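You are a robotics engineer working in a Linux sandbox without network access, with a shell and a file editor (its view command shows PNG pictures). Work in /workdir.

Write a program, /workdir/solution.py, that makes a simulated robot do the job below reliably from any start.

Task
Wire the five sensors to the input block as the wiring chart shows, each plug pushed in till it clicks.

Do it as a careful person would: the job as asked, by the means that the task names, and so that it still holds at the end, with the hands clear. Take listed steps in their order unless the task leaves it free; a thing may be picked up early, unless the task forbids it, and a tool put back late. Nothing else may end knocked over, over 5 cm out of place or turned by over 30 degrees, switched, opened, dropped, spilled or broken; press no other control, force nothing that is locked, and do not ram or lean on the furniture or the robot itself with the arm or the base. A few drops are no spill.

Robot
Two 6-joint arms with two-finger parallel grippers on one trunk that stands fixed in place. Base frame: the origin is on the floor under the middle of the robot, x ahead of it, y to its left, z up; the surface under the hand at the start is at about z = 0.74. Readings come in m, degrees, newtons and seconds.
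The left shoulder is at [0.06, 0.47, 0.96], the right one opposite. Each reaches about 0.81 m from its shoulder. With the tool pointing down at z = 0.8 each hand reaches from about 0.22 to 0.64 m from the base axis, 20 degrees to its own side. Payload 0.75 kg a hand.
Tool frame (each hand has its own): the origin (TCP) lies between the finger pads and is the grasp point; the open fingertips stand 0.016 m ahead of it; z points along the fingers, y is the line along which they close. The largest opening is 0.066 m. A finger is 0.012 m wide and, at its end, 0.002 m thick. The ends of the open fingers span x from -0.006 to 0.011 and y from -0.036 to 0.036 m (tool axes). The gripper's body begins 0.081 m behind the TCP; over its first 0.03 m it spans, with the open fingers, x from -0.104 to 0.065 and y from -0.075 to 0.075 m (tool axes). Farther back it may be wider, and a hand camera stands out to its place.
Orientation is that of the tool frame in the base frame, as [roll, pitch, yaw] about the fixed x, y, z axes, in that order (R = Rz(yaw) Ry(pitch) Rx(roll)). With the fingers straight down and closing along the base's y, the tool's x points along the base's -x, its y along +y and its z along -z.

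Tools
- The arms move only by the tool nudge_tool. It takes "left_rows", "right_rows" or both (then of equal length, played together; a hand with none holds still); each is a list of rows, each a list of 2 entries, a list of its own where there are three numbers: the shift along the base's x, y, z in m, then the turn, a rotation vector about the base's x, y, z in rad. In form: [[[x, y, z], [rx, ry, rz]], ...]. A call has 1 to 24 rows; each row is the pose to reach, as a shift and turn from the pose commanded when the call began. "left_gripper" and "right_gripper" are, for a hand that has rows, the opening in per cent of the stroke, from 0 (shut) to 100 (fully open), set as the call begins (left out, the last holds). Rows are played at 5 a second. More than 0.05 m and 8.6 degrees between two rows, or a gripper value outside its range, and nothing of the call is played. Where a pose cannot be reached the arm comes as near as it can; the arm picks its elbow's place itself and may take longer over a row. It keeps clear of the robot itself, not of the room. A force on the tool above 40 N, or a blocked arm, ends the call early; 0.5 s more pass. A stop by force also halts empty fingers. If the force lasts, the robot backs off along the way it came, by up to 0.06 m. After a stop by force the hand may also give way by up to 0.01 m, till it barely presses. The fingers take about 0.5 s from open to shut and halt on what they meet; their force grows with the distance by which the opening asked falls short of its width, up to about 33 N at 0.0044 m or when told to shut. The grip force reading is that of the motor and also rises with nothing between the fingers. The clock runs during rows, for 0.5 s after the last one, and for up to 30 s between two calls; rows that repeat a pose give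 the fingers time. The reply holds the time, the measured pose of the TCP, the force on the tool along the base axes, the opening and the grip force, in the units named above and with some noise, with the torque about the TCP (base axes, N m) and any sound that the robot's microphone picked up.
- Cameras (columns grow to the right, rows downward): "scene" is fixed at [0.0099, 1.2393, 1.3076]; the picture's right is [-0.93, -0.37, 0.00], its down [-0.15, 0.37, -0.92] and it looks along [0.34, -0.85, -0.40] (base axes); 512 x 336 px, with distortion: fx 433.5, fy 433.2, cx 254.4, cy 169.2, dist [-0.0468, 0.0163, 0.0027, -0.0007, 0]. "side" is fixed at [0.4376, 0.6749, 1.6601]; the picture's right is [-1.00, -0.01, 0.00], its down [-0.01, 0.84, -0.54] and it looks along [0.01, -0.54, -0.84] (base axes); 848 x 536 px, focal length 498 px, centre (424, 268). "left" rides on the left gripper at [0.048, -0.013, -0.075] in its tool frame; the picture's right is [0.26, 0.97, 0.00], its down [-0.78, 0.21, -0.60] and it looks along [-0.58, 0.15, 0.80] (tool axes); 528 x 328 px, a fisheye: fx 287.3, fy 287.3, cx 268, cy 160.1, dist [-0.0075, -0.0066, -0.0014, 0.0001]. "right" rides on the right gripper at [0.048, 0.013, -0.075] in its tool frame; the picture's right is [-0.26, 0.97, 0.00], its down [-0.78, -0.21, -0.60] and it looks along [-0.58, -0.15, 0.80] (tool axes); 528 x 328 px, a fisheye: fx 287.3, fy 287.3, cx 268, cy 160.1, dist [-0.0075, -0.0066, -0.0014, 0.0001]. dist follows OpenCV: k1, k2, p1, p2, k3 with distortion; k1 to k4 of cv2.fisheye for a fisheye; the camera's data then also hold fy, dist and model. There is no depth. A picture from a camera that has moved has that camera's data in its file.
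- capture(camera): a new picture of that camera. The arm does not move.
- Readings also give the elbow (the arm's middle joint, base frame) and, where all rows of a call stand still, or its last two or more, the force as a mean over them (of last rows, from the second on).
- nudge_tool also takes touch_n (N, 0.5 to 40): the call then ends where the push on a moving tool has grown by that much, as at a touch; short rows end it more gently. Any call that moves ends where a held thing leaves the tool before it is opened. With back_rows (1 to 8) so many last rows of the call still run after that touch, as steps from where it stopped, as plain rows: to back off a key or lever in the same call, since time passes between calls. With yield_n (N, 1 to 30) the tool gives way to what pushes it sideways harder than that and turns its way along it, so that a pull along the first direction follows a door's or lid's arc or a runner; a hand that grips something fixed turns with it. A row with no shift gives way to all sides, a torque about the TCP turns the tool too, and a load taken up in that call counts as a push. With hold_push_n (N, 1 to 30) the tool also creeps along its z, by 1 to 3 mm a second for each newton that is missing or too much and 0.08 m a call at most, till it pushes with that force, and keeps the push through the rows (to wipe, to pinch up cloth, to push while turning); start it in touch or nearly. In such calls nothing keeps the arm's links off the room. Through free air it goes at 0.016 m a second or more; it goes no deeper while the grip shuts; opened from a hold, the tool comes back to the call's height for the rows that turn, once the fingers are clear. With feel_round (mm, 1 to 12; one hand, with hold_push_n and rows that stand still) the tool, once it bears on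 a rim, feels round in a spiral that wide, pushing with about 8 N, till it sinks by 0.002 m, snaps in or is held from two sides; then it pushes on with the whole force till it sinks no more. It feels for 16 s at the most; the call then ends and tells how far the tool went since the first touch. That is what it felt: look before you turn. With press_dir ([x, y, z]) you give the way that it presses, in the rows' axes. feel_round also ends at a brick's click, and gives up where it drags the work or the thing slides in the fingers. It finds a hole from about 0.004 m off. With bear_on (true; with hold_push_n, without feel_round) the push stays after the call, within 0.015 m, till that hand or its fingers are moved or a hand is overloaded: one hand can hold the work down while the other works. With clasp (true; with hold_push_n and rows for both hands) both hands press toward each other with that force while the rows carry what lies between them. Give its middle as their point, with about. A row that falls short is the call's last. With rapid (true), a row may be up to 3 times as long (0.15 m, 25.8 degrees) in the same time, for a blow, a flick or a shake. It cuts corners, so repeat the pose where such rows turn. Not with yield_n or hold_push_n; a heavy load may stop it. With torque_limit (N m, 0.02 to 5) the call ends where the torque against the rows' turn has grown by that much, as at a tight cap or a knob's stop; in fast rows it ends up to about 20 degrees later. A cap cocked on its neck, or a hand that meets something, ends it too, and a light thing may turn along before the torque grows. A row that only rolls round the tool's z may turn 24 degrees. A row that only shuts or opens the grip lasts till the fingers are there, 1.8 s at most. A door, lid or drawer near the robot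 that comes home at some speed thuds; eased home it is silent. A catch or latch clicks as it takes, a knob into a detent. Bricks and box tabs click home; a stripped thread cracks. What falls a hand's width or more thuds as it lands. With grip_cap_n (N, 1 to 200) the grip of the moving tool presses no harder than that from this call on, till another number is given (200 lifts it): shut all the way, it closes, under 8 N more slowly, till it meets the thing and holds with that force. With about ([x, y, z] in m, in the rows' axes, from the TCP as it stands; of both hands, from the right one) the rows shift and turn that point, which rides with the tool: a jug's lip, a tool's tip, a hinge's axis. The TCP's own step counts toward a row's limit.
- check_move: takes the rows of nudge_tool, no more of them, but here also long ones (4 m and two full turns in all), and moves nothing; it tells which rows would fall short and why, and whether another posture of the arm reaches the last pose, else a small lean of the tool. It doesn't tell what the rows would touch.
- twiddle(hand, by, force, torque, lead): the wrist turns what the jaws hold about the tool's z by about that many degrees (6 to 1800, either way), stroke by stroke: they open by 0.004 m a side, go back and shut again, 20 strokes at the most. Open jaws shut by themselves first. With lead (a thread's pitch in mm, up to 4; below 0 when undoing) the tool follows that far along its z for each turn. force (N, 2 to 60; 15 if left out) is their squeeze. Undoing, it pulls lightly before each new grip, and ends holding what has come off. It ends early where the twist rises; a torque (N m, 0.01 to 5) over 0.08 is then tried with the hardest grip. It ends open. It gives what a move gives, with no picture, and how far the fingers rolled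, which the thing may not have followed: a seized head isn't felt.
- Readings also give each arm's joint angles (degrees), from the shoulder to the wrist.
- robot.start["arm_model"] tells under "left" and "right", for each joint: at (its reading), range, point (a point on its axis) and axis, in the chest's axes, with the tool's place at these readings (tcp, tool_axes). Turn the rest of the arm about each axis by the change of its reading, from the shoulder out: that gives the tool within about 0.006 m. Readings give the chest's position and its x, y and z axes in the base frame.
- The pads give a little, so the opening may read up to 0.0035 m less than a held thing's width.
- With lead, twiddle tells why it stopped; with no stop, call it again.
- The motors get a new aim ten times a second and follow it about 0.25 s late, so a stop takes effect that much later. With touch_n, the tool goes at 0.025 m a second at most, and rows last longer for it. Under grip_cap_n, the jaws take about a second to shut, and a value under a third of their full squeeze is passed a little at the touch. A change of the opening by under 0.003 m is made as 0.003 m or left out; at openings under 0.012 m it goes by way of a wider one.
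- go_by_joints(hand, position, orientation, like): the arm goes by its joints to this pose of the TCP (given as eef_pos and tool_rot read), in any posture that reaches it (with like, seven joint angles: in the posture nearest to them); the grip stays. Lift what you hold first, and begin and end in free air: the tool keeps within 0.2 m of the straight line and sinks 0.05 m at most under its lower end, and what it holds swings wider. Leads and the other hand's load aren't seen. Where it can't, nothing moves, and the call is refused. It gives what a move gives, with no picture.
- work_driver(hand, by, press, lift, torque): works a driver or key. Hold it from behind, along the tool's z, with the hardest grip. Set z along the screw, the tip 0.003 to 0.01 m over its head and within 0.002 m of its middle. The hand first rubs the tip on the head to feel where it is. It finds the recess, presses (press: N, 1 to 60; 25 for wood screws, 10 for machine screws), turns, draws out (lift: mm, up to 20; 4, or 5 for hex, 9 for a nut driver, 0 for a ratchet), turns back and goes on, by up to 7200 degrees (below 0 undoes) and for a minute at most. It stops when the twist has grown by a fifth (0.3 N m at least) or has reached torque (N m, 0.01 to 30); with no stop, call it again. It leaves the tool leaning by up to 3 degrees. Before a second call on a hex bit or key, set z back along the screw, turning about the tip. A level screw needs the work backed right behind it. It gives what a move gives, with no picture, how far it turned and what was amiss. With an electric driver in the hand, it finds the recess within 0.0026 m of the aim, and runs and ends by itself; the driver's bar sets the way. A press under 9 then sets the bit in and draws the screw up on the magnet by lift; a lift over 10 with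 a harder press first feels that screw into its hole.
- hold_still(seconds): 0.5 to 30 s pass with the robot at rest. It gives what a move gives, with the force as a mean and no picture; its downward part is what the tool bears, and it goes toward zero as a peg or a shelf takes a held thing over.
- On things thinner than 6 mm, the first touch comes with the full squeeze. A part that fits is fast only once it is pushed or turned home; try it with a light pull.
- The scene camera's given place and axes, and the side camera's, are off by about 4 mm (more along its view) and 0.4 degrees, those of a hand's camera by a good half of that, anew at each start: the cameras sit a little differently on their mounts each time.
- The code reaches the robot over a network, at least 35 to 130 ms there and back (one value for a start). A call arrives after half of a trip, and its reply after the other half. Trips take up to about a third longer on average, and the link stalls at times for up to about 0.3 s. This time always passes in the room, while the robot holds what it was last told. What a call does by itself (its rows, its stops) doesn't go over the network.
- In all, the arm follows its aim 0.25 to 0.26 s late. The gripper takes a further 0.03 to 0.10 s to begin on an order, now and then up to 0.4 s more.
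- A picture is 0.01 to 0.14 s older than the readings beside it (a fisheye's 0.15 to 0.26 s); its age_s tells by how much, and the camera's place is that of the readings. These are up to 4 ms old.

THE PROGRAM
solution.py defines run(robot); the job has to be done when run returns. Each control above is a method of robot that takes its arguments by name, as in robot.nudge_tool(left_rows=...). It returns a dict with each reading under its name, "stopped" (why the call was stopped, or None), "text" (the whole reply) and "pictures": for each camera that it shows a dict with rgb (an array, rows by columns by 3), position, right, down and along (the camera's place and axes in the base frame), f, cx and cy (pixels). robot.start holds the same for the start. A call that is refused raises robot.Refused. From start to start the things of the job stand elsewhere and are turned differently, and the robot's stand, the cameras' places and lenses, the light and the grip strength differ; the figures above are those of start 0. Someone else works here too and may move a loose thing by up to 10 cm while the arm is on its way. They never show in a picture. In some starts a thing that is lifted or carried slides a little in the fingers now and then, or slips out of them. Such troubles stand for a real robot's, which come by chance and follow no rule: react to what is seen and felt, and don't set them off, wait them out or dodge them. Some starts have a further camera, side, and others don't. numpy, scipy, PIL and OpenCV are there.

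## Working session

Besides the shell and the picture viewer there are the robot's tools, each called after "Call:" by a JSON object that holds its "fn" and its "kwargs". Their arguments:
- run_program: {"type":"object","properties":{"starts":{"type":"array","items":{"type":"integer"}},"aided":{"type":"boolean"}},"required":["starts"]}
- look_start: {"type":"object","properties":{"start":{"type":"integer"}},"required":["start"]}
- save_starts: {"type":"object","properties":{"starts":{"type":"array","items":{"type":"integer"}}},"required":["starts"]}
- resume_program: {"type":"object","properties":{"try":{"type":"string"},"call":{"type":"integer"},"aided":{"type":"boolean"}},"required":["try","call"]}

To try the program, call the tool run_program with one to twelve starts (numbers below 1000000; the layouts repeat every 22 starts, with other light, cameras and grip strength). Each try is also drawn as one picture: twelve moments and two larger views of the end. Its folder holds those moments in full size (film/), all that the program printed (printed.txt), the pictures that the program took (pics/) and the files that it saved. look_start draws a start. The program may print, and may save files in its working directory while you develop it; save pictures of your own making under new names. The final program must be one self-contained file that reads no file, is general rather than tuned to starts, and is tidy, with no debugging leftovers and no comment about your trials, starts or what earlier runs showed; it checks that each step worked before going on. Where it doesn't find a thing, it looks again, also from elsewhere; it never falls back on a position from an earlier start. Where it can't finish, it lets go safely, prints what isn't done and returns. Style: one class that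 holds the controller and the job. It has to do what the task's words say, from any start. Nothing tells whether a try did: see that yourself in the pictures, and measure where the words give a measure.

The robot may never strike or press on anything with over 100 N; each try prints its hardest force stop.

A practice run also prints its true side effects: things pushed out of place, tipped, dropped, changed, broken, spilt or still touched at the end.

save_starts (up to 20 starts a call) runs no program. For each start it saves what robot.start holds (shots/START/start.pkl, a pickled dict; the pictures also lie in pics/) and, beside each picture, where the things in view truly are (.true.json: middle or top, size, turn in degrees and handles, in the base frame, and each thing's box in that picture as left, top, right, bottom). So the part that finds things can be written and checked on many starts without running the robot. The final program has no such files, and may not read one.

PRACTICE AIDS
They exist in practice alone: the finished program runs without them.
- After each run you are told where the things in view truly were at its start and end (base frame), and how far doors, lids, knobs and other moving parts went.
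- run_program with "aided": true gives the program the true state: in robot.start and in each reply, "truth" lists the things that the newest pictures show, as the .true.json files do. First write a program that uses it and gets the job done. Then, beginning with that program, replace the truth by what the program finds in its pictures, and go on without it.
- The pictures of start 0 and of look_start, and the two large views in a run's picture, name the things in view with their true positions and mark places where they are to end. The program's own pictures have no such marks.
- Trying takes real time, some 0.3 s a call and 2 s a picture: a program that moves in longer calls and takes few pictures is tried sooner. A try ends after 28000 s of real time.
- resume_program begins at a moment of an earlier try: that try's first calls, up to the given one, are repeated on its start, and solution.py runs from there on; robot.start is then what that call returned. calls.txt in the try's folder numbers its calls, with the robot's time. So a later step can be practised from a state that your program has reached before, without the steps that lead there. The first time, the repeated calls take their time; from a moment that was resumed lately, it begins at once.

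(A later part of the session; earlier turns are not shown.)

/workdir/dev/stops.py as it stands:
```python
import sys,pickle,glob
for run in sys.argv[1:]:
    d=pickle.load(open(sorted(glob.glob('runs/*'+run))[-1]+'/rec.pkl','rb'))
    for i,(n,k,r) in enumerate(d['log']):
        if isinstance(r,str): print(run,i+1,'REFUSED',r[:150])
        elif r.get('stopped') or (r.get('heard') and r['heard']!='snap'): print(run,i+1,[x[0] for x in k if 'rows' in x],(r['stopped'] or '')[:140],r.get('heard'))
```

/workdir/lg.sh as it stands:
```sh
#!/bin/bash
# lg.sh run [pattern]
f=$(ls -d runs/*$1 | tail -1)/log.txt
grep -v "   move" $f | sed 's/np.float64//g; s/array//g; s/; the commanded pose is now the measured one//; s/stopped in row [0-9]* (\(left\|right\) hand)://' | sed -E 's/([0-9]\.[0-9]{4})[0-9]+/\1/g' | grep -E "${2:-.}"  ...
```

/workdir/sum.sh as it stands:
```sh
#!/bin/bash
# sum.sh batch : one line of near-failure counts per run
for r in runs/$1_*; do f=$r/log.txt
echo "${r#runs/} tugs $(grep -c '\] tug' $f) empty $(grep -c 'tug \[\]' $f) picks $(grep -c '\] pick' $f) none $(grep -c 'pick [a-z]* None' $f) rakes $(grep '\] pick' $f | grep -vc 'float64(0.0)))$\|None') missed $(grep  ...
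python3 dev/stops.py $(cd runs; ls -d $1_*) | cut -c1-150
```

```bash
cd /workdir; ./sum.sh 044; ./lg.sh 044_start329 "====|pick|place|firm|try|LAY|stray|calib|^\[[0-9]*\] (left|right) \[|stretch|tug" 200
```

```text
044_start329 tugs 5 empty 0 picks 12 none 0 rakes 1 missed 0 noclick 1 lay 2 trouble 0 calib 3 rechecks 2
044_start333 tugs 4 empty 0 picks 11 none 0 rakes 0 missed 0 noclick 0 lay 0 trouble 1 calib 2 rechecks 2
044_start339 tugs 4 empty 0 picks 10 none 0 rakes 1 missed 0 noclick 1 lay 0 trouble 0 calib 2 rechecks 2
044_start340 tugs 4 empty 0 picks 10 none 0 rakes 0 missed 0 noclick 0 lay 0 trouble 0 calib 2 rechecks 2
044_start341 tugs 4 empty 0 picks 10 none 0 rakes 0 missed 0 noclick 0 lay 0 trouble 0 calib 2 rechecks 2
044_start342 tugs 4 empty 0 picks 10 none 0 rakes 1 missed 0 noclick 0 lay 0 trouble 0 calib 2 rechecks 2
044_start343 tugs 7 empty 1 picks 10 none 0 rakes 2 missed 0 noclick 0 lay 0 trouble 0 calib 2 rechecks 2
044_start344 tugs 4 empty 0 picks 10 none 0 rakes 0 missed 0 noclick 0 lay 0 trouble 0 calib 2 rechecks 2
044_start345 tugs 5 empty 0 picks 10 none 0 rakes 2 missed 0 noclick 0 lay 0 trouble 0 calib 2 rechecks 2
044_start346 tugs 4 empty 0 picks 10 none 0 rakes 1 missed 0 noclick 0 lay 0 trouble 0 calib 2 rechecks 2
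044_start347 tugs 5 empty 0 picks 10 none 0 rakes 1 missed 0 noclick 0 lay 0 trouble 0 calib 2 rechecks 2
044_start349 tugs 5 empty 1 picks 10 none 0 rakes 0 missed 0 noclick 0 lay 0 trouble 0 calib 2 rechecks 2
044_start329 130 ['r'] stopped in row 4 (right hand): the force on the tool passed its limit at 40 N (the readings are from after the stop); the comma
044_start329 226 ['r'] stopped in row 5 (right hand): the force on the tool passed its limit at 40 N (the readings are from after the stop); the comma
044_start329 227 ['r'] stopped in row 5 (right hand): the force on the tool passed its limit at 40 N (the readings are from after the stop); the comma
044_start329 290 ['l'] stopped in row 5 (left hand): the force on the tool passed its limit at 40 N (the readings are from after the stop); the comman
044_start329 301 ['r'] stopped in row 5 (right hand): the force on the tool passed its limit at 40 N (the readings are from after the stop); the comma
044_start329 381 ['r'] stopped in row 4 (right hand): the force on the tool passed its limit at 40 N (the readings are from after the stop); the comma
044_start329 439 ['r'] stopped in row 3 (right hand): the force on the tool passed its limit at 40 N (the readings are from after the stop); the comma
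044_start333 335 ['l', 'r'] stopped in row 12 (right hand): the held thing left the tool; the commanded pose is now the measured one None
044_start339 190 ['l'] stopped in row 6 (left hand): the force on the tool changed by as much as was asked; the commanded pose now lies on the row's l
044_start339 191 ['l'] stopped in row 4 (left hand): the force on the tool changed by as much as was asked; the commanded pose now lies on the row's l
044_start339 231 ['l'] stopped in row 5 (left hand): the force on the tool passed its limit at 40 N (the readings are from after the stop); the comman
044_start339 234 ['l'] stopped in row 4 (left hand): the force on the tool passed its limit at 46 N (the readings are from after the stop); the comman
044_start339 237 ['l'] stopped in row 4 (left hand): the force on the tool passed its limit at 49 N (the readings are from after the stop); the comman
044_start342 104 ['r'] stopped in row 5 (right hand): the force on the tool passed its limit at 40 N (the readings are from after the stop); the comma
044_start343 109 ['r'] stopped in row 4 (right hand): the force on the tool passed its limit at 40 N (the readings are from after the stop); the comma
044_start343 189 ['r'] stopped in row 4 (right hand): the force on the tool passed its limit at 40 N (the readings are from after the stop); the comma
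044_start343 347 ['r'] stopped in row 5 (right hand): the force on the tool passed its limit at 40 N (the readings are from after the stop); the comma
044_start344 103 ['r'] stopped in row 4 (right hand): the force on the tool passed its limit at 40 N (the readings are from after the stop); the comma
044_start344 170 ['r'] stopped in row 4 (right hand): the force on the tool passed its limit at 40 N (the readings are from after the stop); the comma
044_start346 103 ['r'] stopped in row 4 (right hand): the force on the tool passed its limit at 40 N (the readings are from after the stop); the comma
[9] left [-0.0026  0.0006  0.0014] 0.7655 [ 0.6302  0.3954  -0.0698]
[9] right [-0.0021  0.0008  0.0023] 0.5047 [ 0.5951 -0.0599  0.2792]
[21] calibrated left 34 [4, 3] 0.2138
[21] calibrated right 0 [0, 0] []
[23] right [-0.0021  0.0008  0.0023] 0.7483 [ 0.6379 -0.0477  0.0698]
[35] calibrated right 59 [5, 10] 0.1334
[43] ===== AIR 1
[53] pick left (([0.584 , 0.4265, 0.747 ]), 90, (0.94)) (0.0, (1.47), (([ 90.,  10., -18.]), 0.019, (0.0)))
[60]   place [-1.5 -1.6 15.3] ends [2.1 2.4]
[67] tug [((0.0269), (0.659))]
[69] pick right (([ 0.5427, -0.2007,  0.747 ]), -93, (0.93)) (0.0, (3.0), (([-93.,   0.,   0.]), (0.024), (0.0)))
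[76]   place [-1.  -2.   9.7] ends [-0.4 -1.2]
[79] stretch 0.6661 0.0354 [ 8. -6. -5.] [11. 11. -4.] 
[80] LAY DOWN right [ 0.426 -0.278  0.765]
[91] stray right [ 0.425 -0.279  0.747] [ 0.423 -0.28   0.747]
[93] pick right (([ 0.4234, -0.279 ,  0.747 ]), -90, (0.93)) (0.0, (0.0), (([-90.,  30.,   0.]), (0.024), (0.0)))
[100]   place [ 1.2 -1.1 13.1] ends [0.8 0.3]
[103] stretch 0.6484 0.0023 [ 7. -4. -4.] [ 6.  4. -5.] 
[104] stretch 0.6699 0.0385 [  7. -12.  -4.] [ 5. 12. -5.] 
[110] firm left [ 0.  -0.2] 0.0124 [-0.  -0.1] 
[111] firm right [-0.  0.] 0.0117 [0.3 0. ] 
[120] try left [0. 0.] [-0.4 -1.1 28.3] click 0.0141 14
[131] try right [0. 0.] [-1.6  0.8 28.9] click 0.0152 14
[133] ===== BEAM 2
[144] pick right (([ 0.5969, -0.0866,  0.747 ]), -78, (0.82)) ((3.71), (7.26), (([-78.,   0.,  24.]), (0.0205), (0.0)))
[153]   place [ 0.7 -0.5 14.7] ends [1.7 0.9]
[160] tug [((0.0232), (0.656))]
[162] pick left (([0.4943, 0.5338, 0.747 ]), 98, (0.93)) (0.0, (0.0), (([98., 10.,  0.]), (0.024), (0.0)))
[169]   place [-1.5  0.  11. ] ends [0.5 0.3]
[172] stretch 0.6641 0.0327 [-6. -5.  1.] [ 9. 12. -4.] 
[173] LAY DOWN right [ 0.426 -0.278  0.765]
[184] stray right [ 0.425 -0.279  0.747] [ 0.422 -0.281  0.747]
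[186] pick right (([ 0.4229, -0.2797,  0.747 ]), -89, (0.92)) (0.0, (0.0), (([-89.,  24.,   0.]), (0.024), (0.0)))
[193]   place [-0.1 -0.3 13.2] ends [1.1 0.6]
[196] stretch 0.6485 0.0035 [ 6. -4. -5.] [ 6.  6. -4.] 
[197] stretch 0.6695 0.0391 [  6. -10.  -5.] [ 5. 12. -4.] 
[203] firm left [-0.3 -0. ] 0.0117 [ 0.  -0.2] 
[204] firm right [-0.3  0.2] 0.0117 [0.1 0.1] 
[214] try left [-0.2 -0.5] [-0.  -1.1 28. ] click 0.0168 17
[228] try right [-0.5  0.2] [-1.   0.6 28.6] click 0.0152 23
[230] ===== SPEED 3
[240] pick right (([ 0.4875, -0.1165,  0.747 ]), -51, (0.93)) (0.0, (0.0), (([-51.,  24.,   0.]), (0.024), (0.0)))
[247]   place [-1.  -1.  12.9] ends [ 0.  -1.4]
[253] tug [((0.0066), (0.645))]
[258] tug [((0.027), (0.647))]
[260] pick left (([0.509, 0.475, 0.747]), 81, (0.77)) ((0.4), (0.0), (([81., 10.,  0.]), 0.024, (0.038)))
[271]   place [ 0.5  1.8 11. ] ends [-2.9 -3.4]
[275] stretch 0.6588 0.0216 [ 5. -5. -4.] [ 7. 11. -4.] 
[281] firm left [-0.  -0.3] 0.0117 [-0.  -0.4] 
[282] firm right [-0.2  0.3] 0.0117 [-0.2 -1.1] 
[291] try left [ 0.  -0.5] [-1.5 -1.4 27.6] click 0.0152 14
[302] try right [-0.8  0.2] [-0.9  1.  27.8] click 0.015 14
[304] ===== GUARD 4
[314] pick left (([0.4812, 0.4821, 0.747 ]), 89, (0.93)) (0.0, (0.0), (([89., 10.,  0.]), (0.024), (0.0)))
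[321]   place [-0.1  2.4 11. ] ends [0.3 0.2]
[328] tug [((0.037), (0.646))]
[330] pick right (([ 0.4744, -0.1342,  0.747 ]), -80, (0.93)) (0.0, (0.0), (([-80.,  17.,   0.]), (0.024), (0.0)))
[337]   place [ 1.  -0.4 11.9] ends [-0.1 -0.9]
[340] stretch 0.6627 0.02 [ 7. -3. -4.] [ 9. 12. -3.] 
[346] firm left [ 0.  -0.2] 0.0117 [ 0.1 -0.1] 
[347] firm right [-0.2  0. ] 0.0117 [-0.3 -0.9] 
[358] try left [-0.5 -0.8] [-0.7 -0.9 27.9] click 0.0164 20
[368] try right [-0.8  0.5] [-1.4  0.9 28.7] rim 0.0291 14
[372] firm right [-1.  0.] 0.0117 [-1.1 -0.9] 
[382] try right [-0.2  0.2] [-0.4  0.5 29.1] click 0.0154 17
[384] ===== DISC 6
[394] pick left (([0.404, 0.444, 0.747]), 86, (0.93)) (0.0, (0.0), (([86., 10.,  0.]), (0.024), (0.0)))
[401]   place [ 0.2 -1.7 10.7] ends [1.6 1.8]
[404] pick right (([ 0.4348, -0.2094,  0.747 ]), -86, (0.93)) (0.0, (0.0), (([-86.,  10.,   0.]), (0.024), (0.0)))
[411]   place [-1.2 -2.9 11. ] ends [0.8 0.4]
[418] firm left [0. 0.] 0.0126 [0.  0.1] 
[419] firm right [ 0.  -0.2] 0.0126 [ 0.3 -0.4] 
[428] try left [-0.5 -0.8] [-0.  -1.1 28.5] click 0.0156 14
[440] try right [-0.5  0.5] [-0.7 -0.5 28.3] click 0.0152 17
[456] ===== AIR 1
[456] ===== BEAM 2
[456] ===== SPEED 3
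[456] ===== GUARD 4
[456] ===== DISC 6
```

```bash
cd /workdir && for r in 329 342 343 344 346; do ./lg.sh 044_start$r "push" 200 | grep -B2 "the force on the tool"; echo; done; ./lg.sh 044_start339 "push left|stands|retry|NO CL" 200 | sed -n '/\[22[0-9]\]/,/\[26[0-9]\]/p' | head -50
```

```text
[128] push right 0 10   [-19.8   0.1  -0.3] [0.3 0.2 0.2] [-14.  -3.   2.] [10.  0.  0.] [ 3. -6.  1.]
[129] push right 0 14  snap [-15.5   0.3  -0.1] [-0.   0.1  0.2] [-25.  -9.   2.] [14.  0.  0.] [14.  0.  2.]
[130] push right 0 18  the force on the tool passed   [-15.2   0.4  -1. ] [-0.4 -0.4 -0. ] [-3. -4.  4.] [18.  4.  0.] [-8. -5. -1.]
--
[224] push right 1 17   [-19.4   0.8  -1.2] [-0.1  0.1 -0.3] [-32. -12.  -2.] [17.  1.  0.] [20.  4.  4.]
[225] push right 1 20   [-17.5   1.1  -1.1] [-0.3  0.1 -0.1] [-32. -14.   2.] [20.  4.  0.] [20.  5. -0.]
[226] push right 1 23  the force on the tool passed  snap [-15.2   0.5  -1.3] [-0.4 -0.2  0.1] [4. 2. 5.] [23.  7.  0.] [-16. -11.  -3.]
[227] push right 1 18  the force on the tool passed   [-15.1   0.5  -1.3] [-0.4 -0.6 -0.2] [-0. -1.  5.] [18.  2.  0.] [-12.  -8.  -3.]
--
[288] push left 4 10   [-18.    0.5  -0.1] [-0.1  0.   0. ] [-11.   1.  -1.] [10. -0.  0.] [0. 3. 2.]
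[289] push left 4 14  snap [-15.3   0.5  -0.2] [-0.2  0.   0. ] [-28.   5.  -2.] [14. -0.  0.] [18. -1.  3.]
[290] push left 4 18 the force on the tool passed i  [-15.1   0.6  -0.1] [ 0.1 -0.7  0.2] [-0. -1.  5.] [18. -0.  0.] [-10.   5.  -4.]
--
[299] push right 2 10   [-19.9  -0.6   0. ] [ 0.3  0.3 -0.2] [-9. -0.  0.] [10.  0.  0.] [ -2. -10.   1.]
[300] push right 2 14  snap [-16.5  -0.4   0. ] [ 0.2  0.6 -0.1] [-21.  -8.  -0.] [14.  0.  0.] [10. -2.  2.]
[301] push right 2 18  the force on the tool passed   [-15.   -0.6   0.2] [ 0.1 -0.1 -0.4] [-9. -8. -1.] [18.  0.  0.] [-2. -2.  2.]
--
[379] push right 3 14   [-18.9   0.1  -0.7] [-0.2 -0.3 -0.4] [-18.  -3.   2.] [14.  0.  0.] [ 6. -5. -1.]
[380] push right 3 17  snap [-15.3   0.1  -0.5] [ 0.1  0.1 -0.3] [-33. -12.  -2.] [17.  0.  0.] [20.  4.  3.]
[381] push right 3 18  the force on the tool passed   [-15.4  -0.3  -0.4] [-0.1 -0.5 -0.5] [-11.  -8.  -2.] [18.  0.  0.] [-1.  0.  4.]
--
[437] push right 5 14   [-19.8  -0.6  -0.2] [ 0.3  0.1 -0.2] [-5.  5.  4.] [14.  0.  0.] [ -7. -13.  -4.]
[438] push right 5 17  snap [-15.2  -0.2   1.6] [ 0.1  0.4 -0.2] [-29.  -8.  -2.] [17.  0.  0.] [16. -0.  2.]
[439] push right 5 18  the force on the tool passed   [-15.2  -0.4   1.1] [-0.1 -0.1 -0.6] [12.  7.  5.] [18.  0.  0.] [-24. -15.  -4.]

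[102] push right 0 14   [-19.    0.3  -0.4] [0.4 0.3 0.1] [-23. -13.  -0.] [14.  0.  0.] [14. -0.  2.]
[103] push right 0 17   [-16.6   0.4  -0.6] [0.4 0.5 0.2] [-17.  -3.  -1.] [17.  0.  0.] [  8. -10.   2.]
[104] push right 0 20  the force on the tool passed  snap [-14.2   0.1  -0.6] [-0.1  0.5  0.2] [-7. -6.  2.] [20.  4.  0.] [-3. -7. -0.]

[107] push right 0 10   [-19.3  -0.9   0.3] [ 0.  -0.2 -0.5] [-15.  -8.   3.] [10.  0.  0.] [ 6. -4. -1.]
[108] push right 0 14  snap [-14.3  -1.3   0.1] [-0.2 -0.1 -0.4] [-26. -16.   1.] [14.  0.  0.] [17.  4.  1.]
[109] push right 0 18  the force on the tool passed   [-13.9  -0.1  -0.8] [-0.1 -0.2 -0.8] [ 9. 11.  3.] [18.  4.  0.] [-19. -23.  -1.]
--
[187] push right 1 14   [-19.1  -1.1  -0.3] [-0.2 -0.1 -0.5] [-15.  -1.   5.] [14.  0.  0.] [  5. -11.  -3.]
[188] push right 1 17  snap [-15.4  -1.6  -0. ] [-0.2  0.3 -0.2] [-28. -16.  -3.] [17.  1.  0.] [18.  4.  4.]
[189] push right 1 18  the force on the tool passed   [-14.6  -0.2  -0.2] [-0.1 -0.2 -0.6] [6. 8. 3.] [18.  2.  0.] [-16. -21.  -2.]
--
[345] push right 3 10   [-18.3  -1.   -0.3] [ 0.2  0.6 -0.1] [-5.  6.  4.] [10.  0.  0.] [ -4. -14.  -3.]
[346] push right 3 14  snap [-14.6  -1.2  -0.1] [ 0.   0.8 -0.1] [-18.  -4.  -3.] [14.  0.  0.] [ 9. -4.  3.]
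[347] push right 3 18  the force on the tool passed   [-14.6  -0.2   0.2] [ 0.1  0.2 -0.6] [4. 4. 3.] [18.  0.  0.] [-12. -12.  -2.]

[101] push right 0 14   [-19.1  -1.3  -0.3] [ 0.2  0.3 -0.1] [-18.  -4.   2.] [14.  0.  0.] [ 7. -6. -0.]
[102] push right 0 17  snap [-14.5  -1.1  -0.5] [0.  0.7 0.1] [-30. -13.  -2.] [17.  0.  0.] [18.  3.  3.]
[103] push right 0 18  the force on the tool passed   [-13.3  -0.2  -0.2] [ 0.2  0.4 -0. ] [11.  9.  3.] [18.  0.  0.] [-23. -19.  -2.]
--
[168] push right 1 14   [-18.6  -0.7  -0.8] [-0.1  0.  -0.5] [-22.  -7.   3.] [14.  0.  0.] [11. -4. -2.]
[169] push right 1 17  snap [-14.6  -0.7  -0.5] [-0.4  0.3 -0.3] [-26. -10.  -2.] [17.  0.  0.] [16. -1.  3.]
[170] push right 1 18  the force on the tool passed   [-13.9  -0.1  -0.3] [-0.1  0.3 -0.4] [11. 10.  4.] [18.  0.  0.] [-22. -20.  -3.]

[101] push right 0 14   [-18.8   0.8   0.1] [ 0.3  0.1 -0.1] [-19.  -5.   1.] [14.  0.  0.] [ 9. -7. -0.]
[102] push right 0 17  snap [-14.7   1.    1.4] [0.4 0.7 0.3] [-28. -13.  -2.] [17.  0.  0.] [18.  0.  3.]
[103] push right 0 18  the force on the tool passed   [-14.5   0.5   0.8] [ 0.3  0.4 -0.1] [9. 9. 4.] [18.  0.  0.] [-19. -22.  -4.]

[220] push left 4 0.033   [-33.2   0.8   0. ] [-0.1 -0.1  0.1] [-7.  6.  1.]
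[221] push left 4 0.0305   [-31.1   0.1   0.6] [-0.1 -0.1  0. ] [-8.  7.  0.]
[222] push left 4 0.028   [-28.5  -0.5  -0.6] [-0.1 -0.1  0. ] [-7.  8.  2.]
[223] push left 4 0   [-24.3   0.1   0.1] [ 0.  -0.2  0.1] [-11.  11.   6.] [0. 0. 0.] [ 3. -4. -6.]
[224] push left 4 5   [-23.1   0.    0.3] [-0.  -0.3  0.2] [-16.  10.   4.] [5. 0. 0.] [ 7. -3. -3.]
[225] push left 4 10   [-21.7   0.2   0.1] [-0.1 -0.1  0.2] [-20.  11.   4.] [10.  0.  0.] [12. -4. -4.]
[226] push left 4 14   [-20.9   0.4  -0. ] [-0.2  0.1  0.3] [-22.   8.   1.] [14.  0.  0.] [14. -1. -1.]
[227] push left 4 17   [-20.5   0.4  -0. ] [ 0.1 -0.   0.5] [-27.   9.   3.] [17.  0.  0.] [19. -2. -3.]
[228] push left 4 20   [-20.4   0.3  -0. ] [ 0.1 -0.   0.6] [-36.  15.   1.] [20.  0.  0.] [28. -8. -1.]
[229] push left 4 23   [-20.4   0.4  -0.1] [ 0.1 -0.   0.6] [-29.   4.   2.] [23.  0.  0.] [21.  3. -2.]
[230] push left 4 26   [-20.2   0.1  -0.1] [ 0.1 -0.   0.6] [-33.   7.   1.] [26. -3.  0.] [25. -0. -1.]
[231] push left 4 29 the force on the tool passed i  [-20.6   0.    0.1] [ 0.1 -0.   0.7] [-1.  0.  4.] [29. -7.  0.] [-7.  7. -4.]
[232] push left 4 10   [-20.6   0.1   0.1] [ 0.1 -0.   0.7] [-14.   4.   1.] [10.  0.  0.] [ 6.  3. -1.]
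[233] push left 4 20   [-20.3   0.1  -0. ] [ 0.2 -0.   0.7] [-25.   4.   2.] [20.  0.  0.] [17.  3. -2.]
[234] push left 4 34 the force on the tool passed i  [-20.6  -0.1   0.2] [ 0.2 -0.   0.7] [-1.  2.  5.] [ 34. -13.   0.] [-7.  6. -5.]
[235] push left 4 10   [-20.5   0.    0.2] [ 0.2 -0.   0.7] [-20.   9.  -0.] [10.  0.  0.] [12. -2.  0.]
[236] push left 4 20   [-20.3   0.    0.1] [ 0.2 -0.   0.7] [-29.   8.  -1.] [20.  0.  0.] [21. -0.  1.]
[237] push left 4 38 the force on the tool passed i  [-20.6  -0.2   0.2] [ 0.2 -0.   0.7] [-1.  0.  5.] [ 38. -19.   0.] [-7.  7. -4.]
[238] NO CLICK left stuck
[239] stands left [-0.7 -0.9] [0.22 0.21]
[243] push left 4 0.025   [-25.7  -0.9  -0.1] [-0.3 -0.1  0.1] [-7.  8.  1.]
[244] push left 4 0.0225   [-22.5  -0.2  -0.2] [-0.1 -0.   0.2] [-8.  7.  1.]
[245] push left 4 0.02   [-20.6  -0.1  -0.6] [-0.2 -0.1  0.1] [-5.  4.  2.]
[246] push left 4 shut   [-20.6  -0.2  -0.6] [-0.1 -0.2 -0.1] [-5.  6.  3.] 0.0117
[247] push left 4 0   [-20.6  -0.3  -0.7] [ 0.  -0.1  0.1] [-9.  7.  2.] [0. 0. 0.] [ 1. -0. -1.]
[248] push left 4 5   [-20.4  -0.3  -0.8] [ 0.3 -0.1  0.2] [-10.   3.   6.] [5. 0. 0.] [ 2.  4. -5.]
[249] push left 4 10   [-20.3  -0.5  -0.9] [ 0.5 -0.1  0.2] [-15.   3.   4.] [10.  0.  0.] [ 7.  4. -3.]
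[250] push left 4 14   [-20.1  -0.4  -1. ] [ 0.5 -0.   0.2] [-21.   6.   1.] [14.  0.  0.] [13.  1. -0.]
[251] push left 4 17  snap [-16.3   0.4  -0.1] [-0.3  0.7  0.4] [-23.   8.  -3.] [17.  0.  0.] [16. -1.  3.]
[252] push left 4 18   [-15.6   0.    0.4] [-0.4  0.5  0.7] [-32.  14.  -0.] [18.  0.  0.] [24. -7.  1.]
[253] retry left [ 0.  -0.2] [ 0.  -0.6 20.6] click 0.016 17
[311] push left 1 0.033   [-33.8  -0.3  -0.4] [-0.1  0.1  0. ] [-6.  4.  0.]
[312] push left 1 0.0305   [-29.9   0.5  -0.5] [ 0.3 -0.3  0.1] [-7.  4. -0.]
[313] push left 1 0.028   [-28.5  -0.1  -1.1] [-0.3 -0.4  0.1] [-4.  3.  2.]
[314] push left 1 0   [-23.2  -0.3  -1.1] [-0.  -0.3 -0. ] [-8.  6.  3.] [0. 0. 0.] [ 2. -1. -4.]
[315] push left 1 5   [-21.2  -0.2  -1. ] [ 0.2 -0.1 -0.1] [-11.   4.   0.] [5. 0. 0.] [ 4.  0. -0.]
[316] push left 1 10   [-19.5   0.1  -1.2] [-0.2  0.   0.1] [-18.   5.   0.] [10.  0.  0.] [11. -1. -1.]
[317] push left 1 14  snap [-14.8   0.6   0.9] [-0.4  0.4  0.1] [-18.   2.  -2.] [14.  0.  0.] [11.  2.  1.]
[318] push left 1 18   [-14.1   0.4   0.5] [-0.2 -0.1  0.2] [-28.   6.   1.] [18.  0.  0.] [21. -1. -2.]
[371] push left 3 0.033   [-33.6   0.   -1.7] [ 0.1 -0.1  0.4] [-6.  5.  1.]
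[372] push left 3 0.0305   [-31.9   0.2  -1.1] [ 0.  -0.3  0.1] [-6.  5.  2.]
[373] push left 3 0.028   [-27.5  -1.2   0.2] [-0.  -0.1 -0.1] [-4.  4.  2.]
[374] push left 3 0   [-24.5  -0.1  -0.7] [ 0.2 -0.2  0.2] [-10.   9.   4.] [0. 0. 0.] [ 4. -4. -2.]
[375] push left 3 5   [-23.   -0.2  -0.7] [ 0.1 -0.1  0.2] [-14.   8.   3.] [5. 0. 0.] [ 8. -3. -1.]
[376] push left 3 10   [-21.9   0.1  -0.8] [0.1 0.1 0.2] [-15.   4.   1.] [10.  0.  0.] [8. 1. 0.]
[377] push left 3 14   [-20.8  -0.1  -0.9] [0.1 0.1 0.3] [-24.   8.   2.] [14.  0.  0.] [18. -3. -1.]
[378] push left 3 17   [-20.4   0.1  -0.8] [-0.1  0.1  0.5] [-27.   9.   0.] [17.  0.  0.] [21. -4.  1.]
[379] push left 3 20   [-20.2   0.3  -0.8] [-0.1  0.1  0.5] [-26.   6.   3.] [20.  0.  0.] [20. -1. -1.]
[380] push left 3 23   [-19.4   0.3  -1. ] [-0.4  0.2  0.5] [-29.   6.   2.] [23.  0.  0.] [23. -1. -0.]
[381] push left 3 26  snap [-15.1   1.   -0.1] [-1.1  0.8  0.5] [-29.   4.  -1.] [26.  0.  0.] [23.  1.  3.]
```

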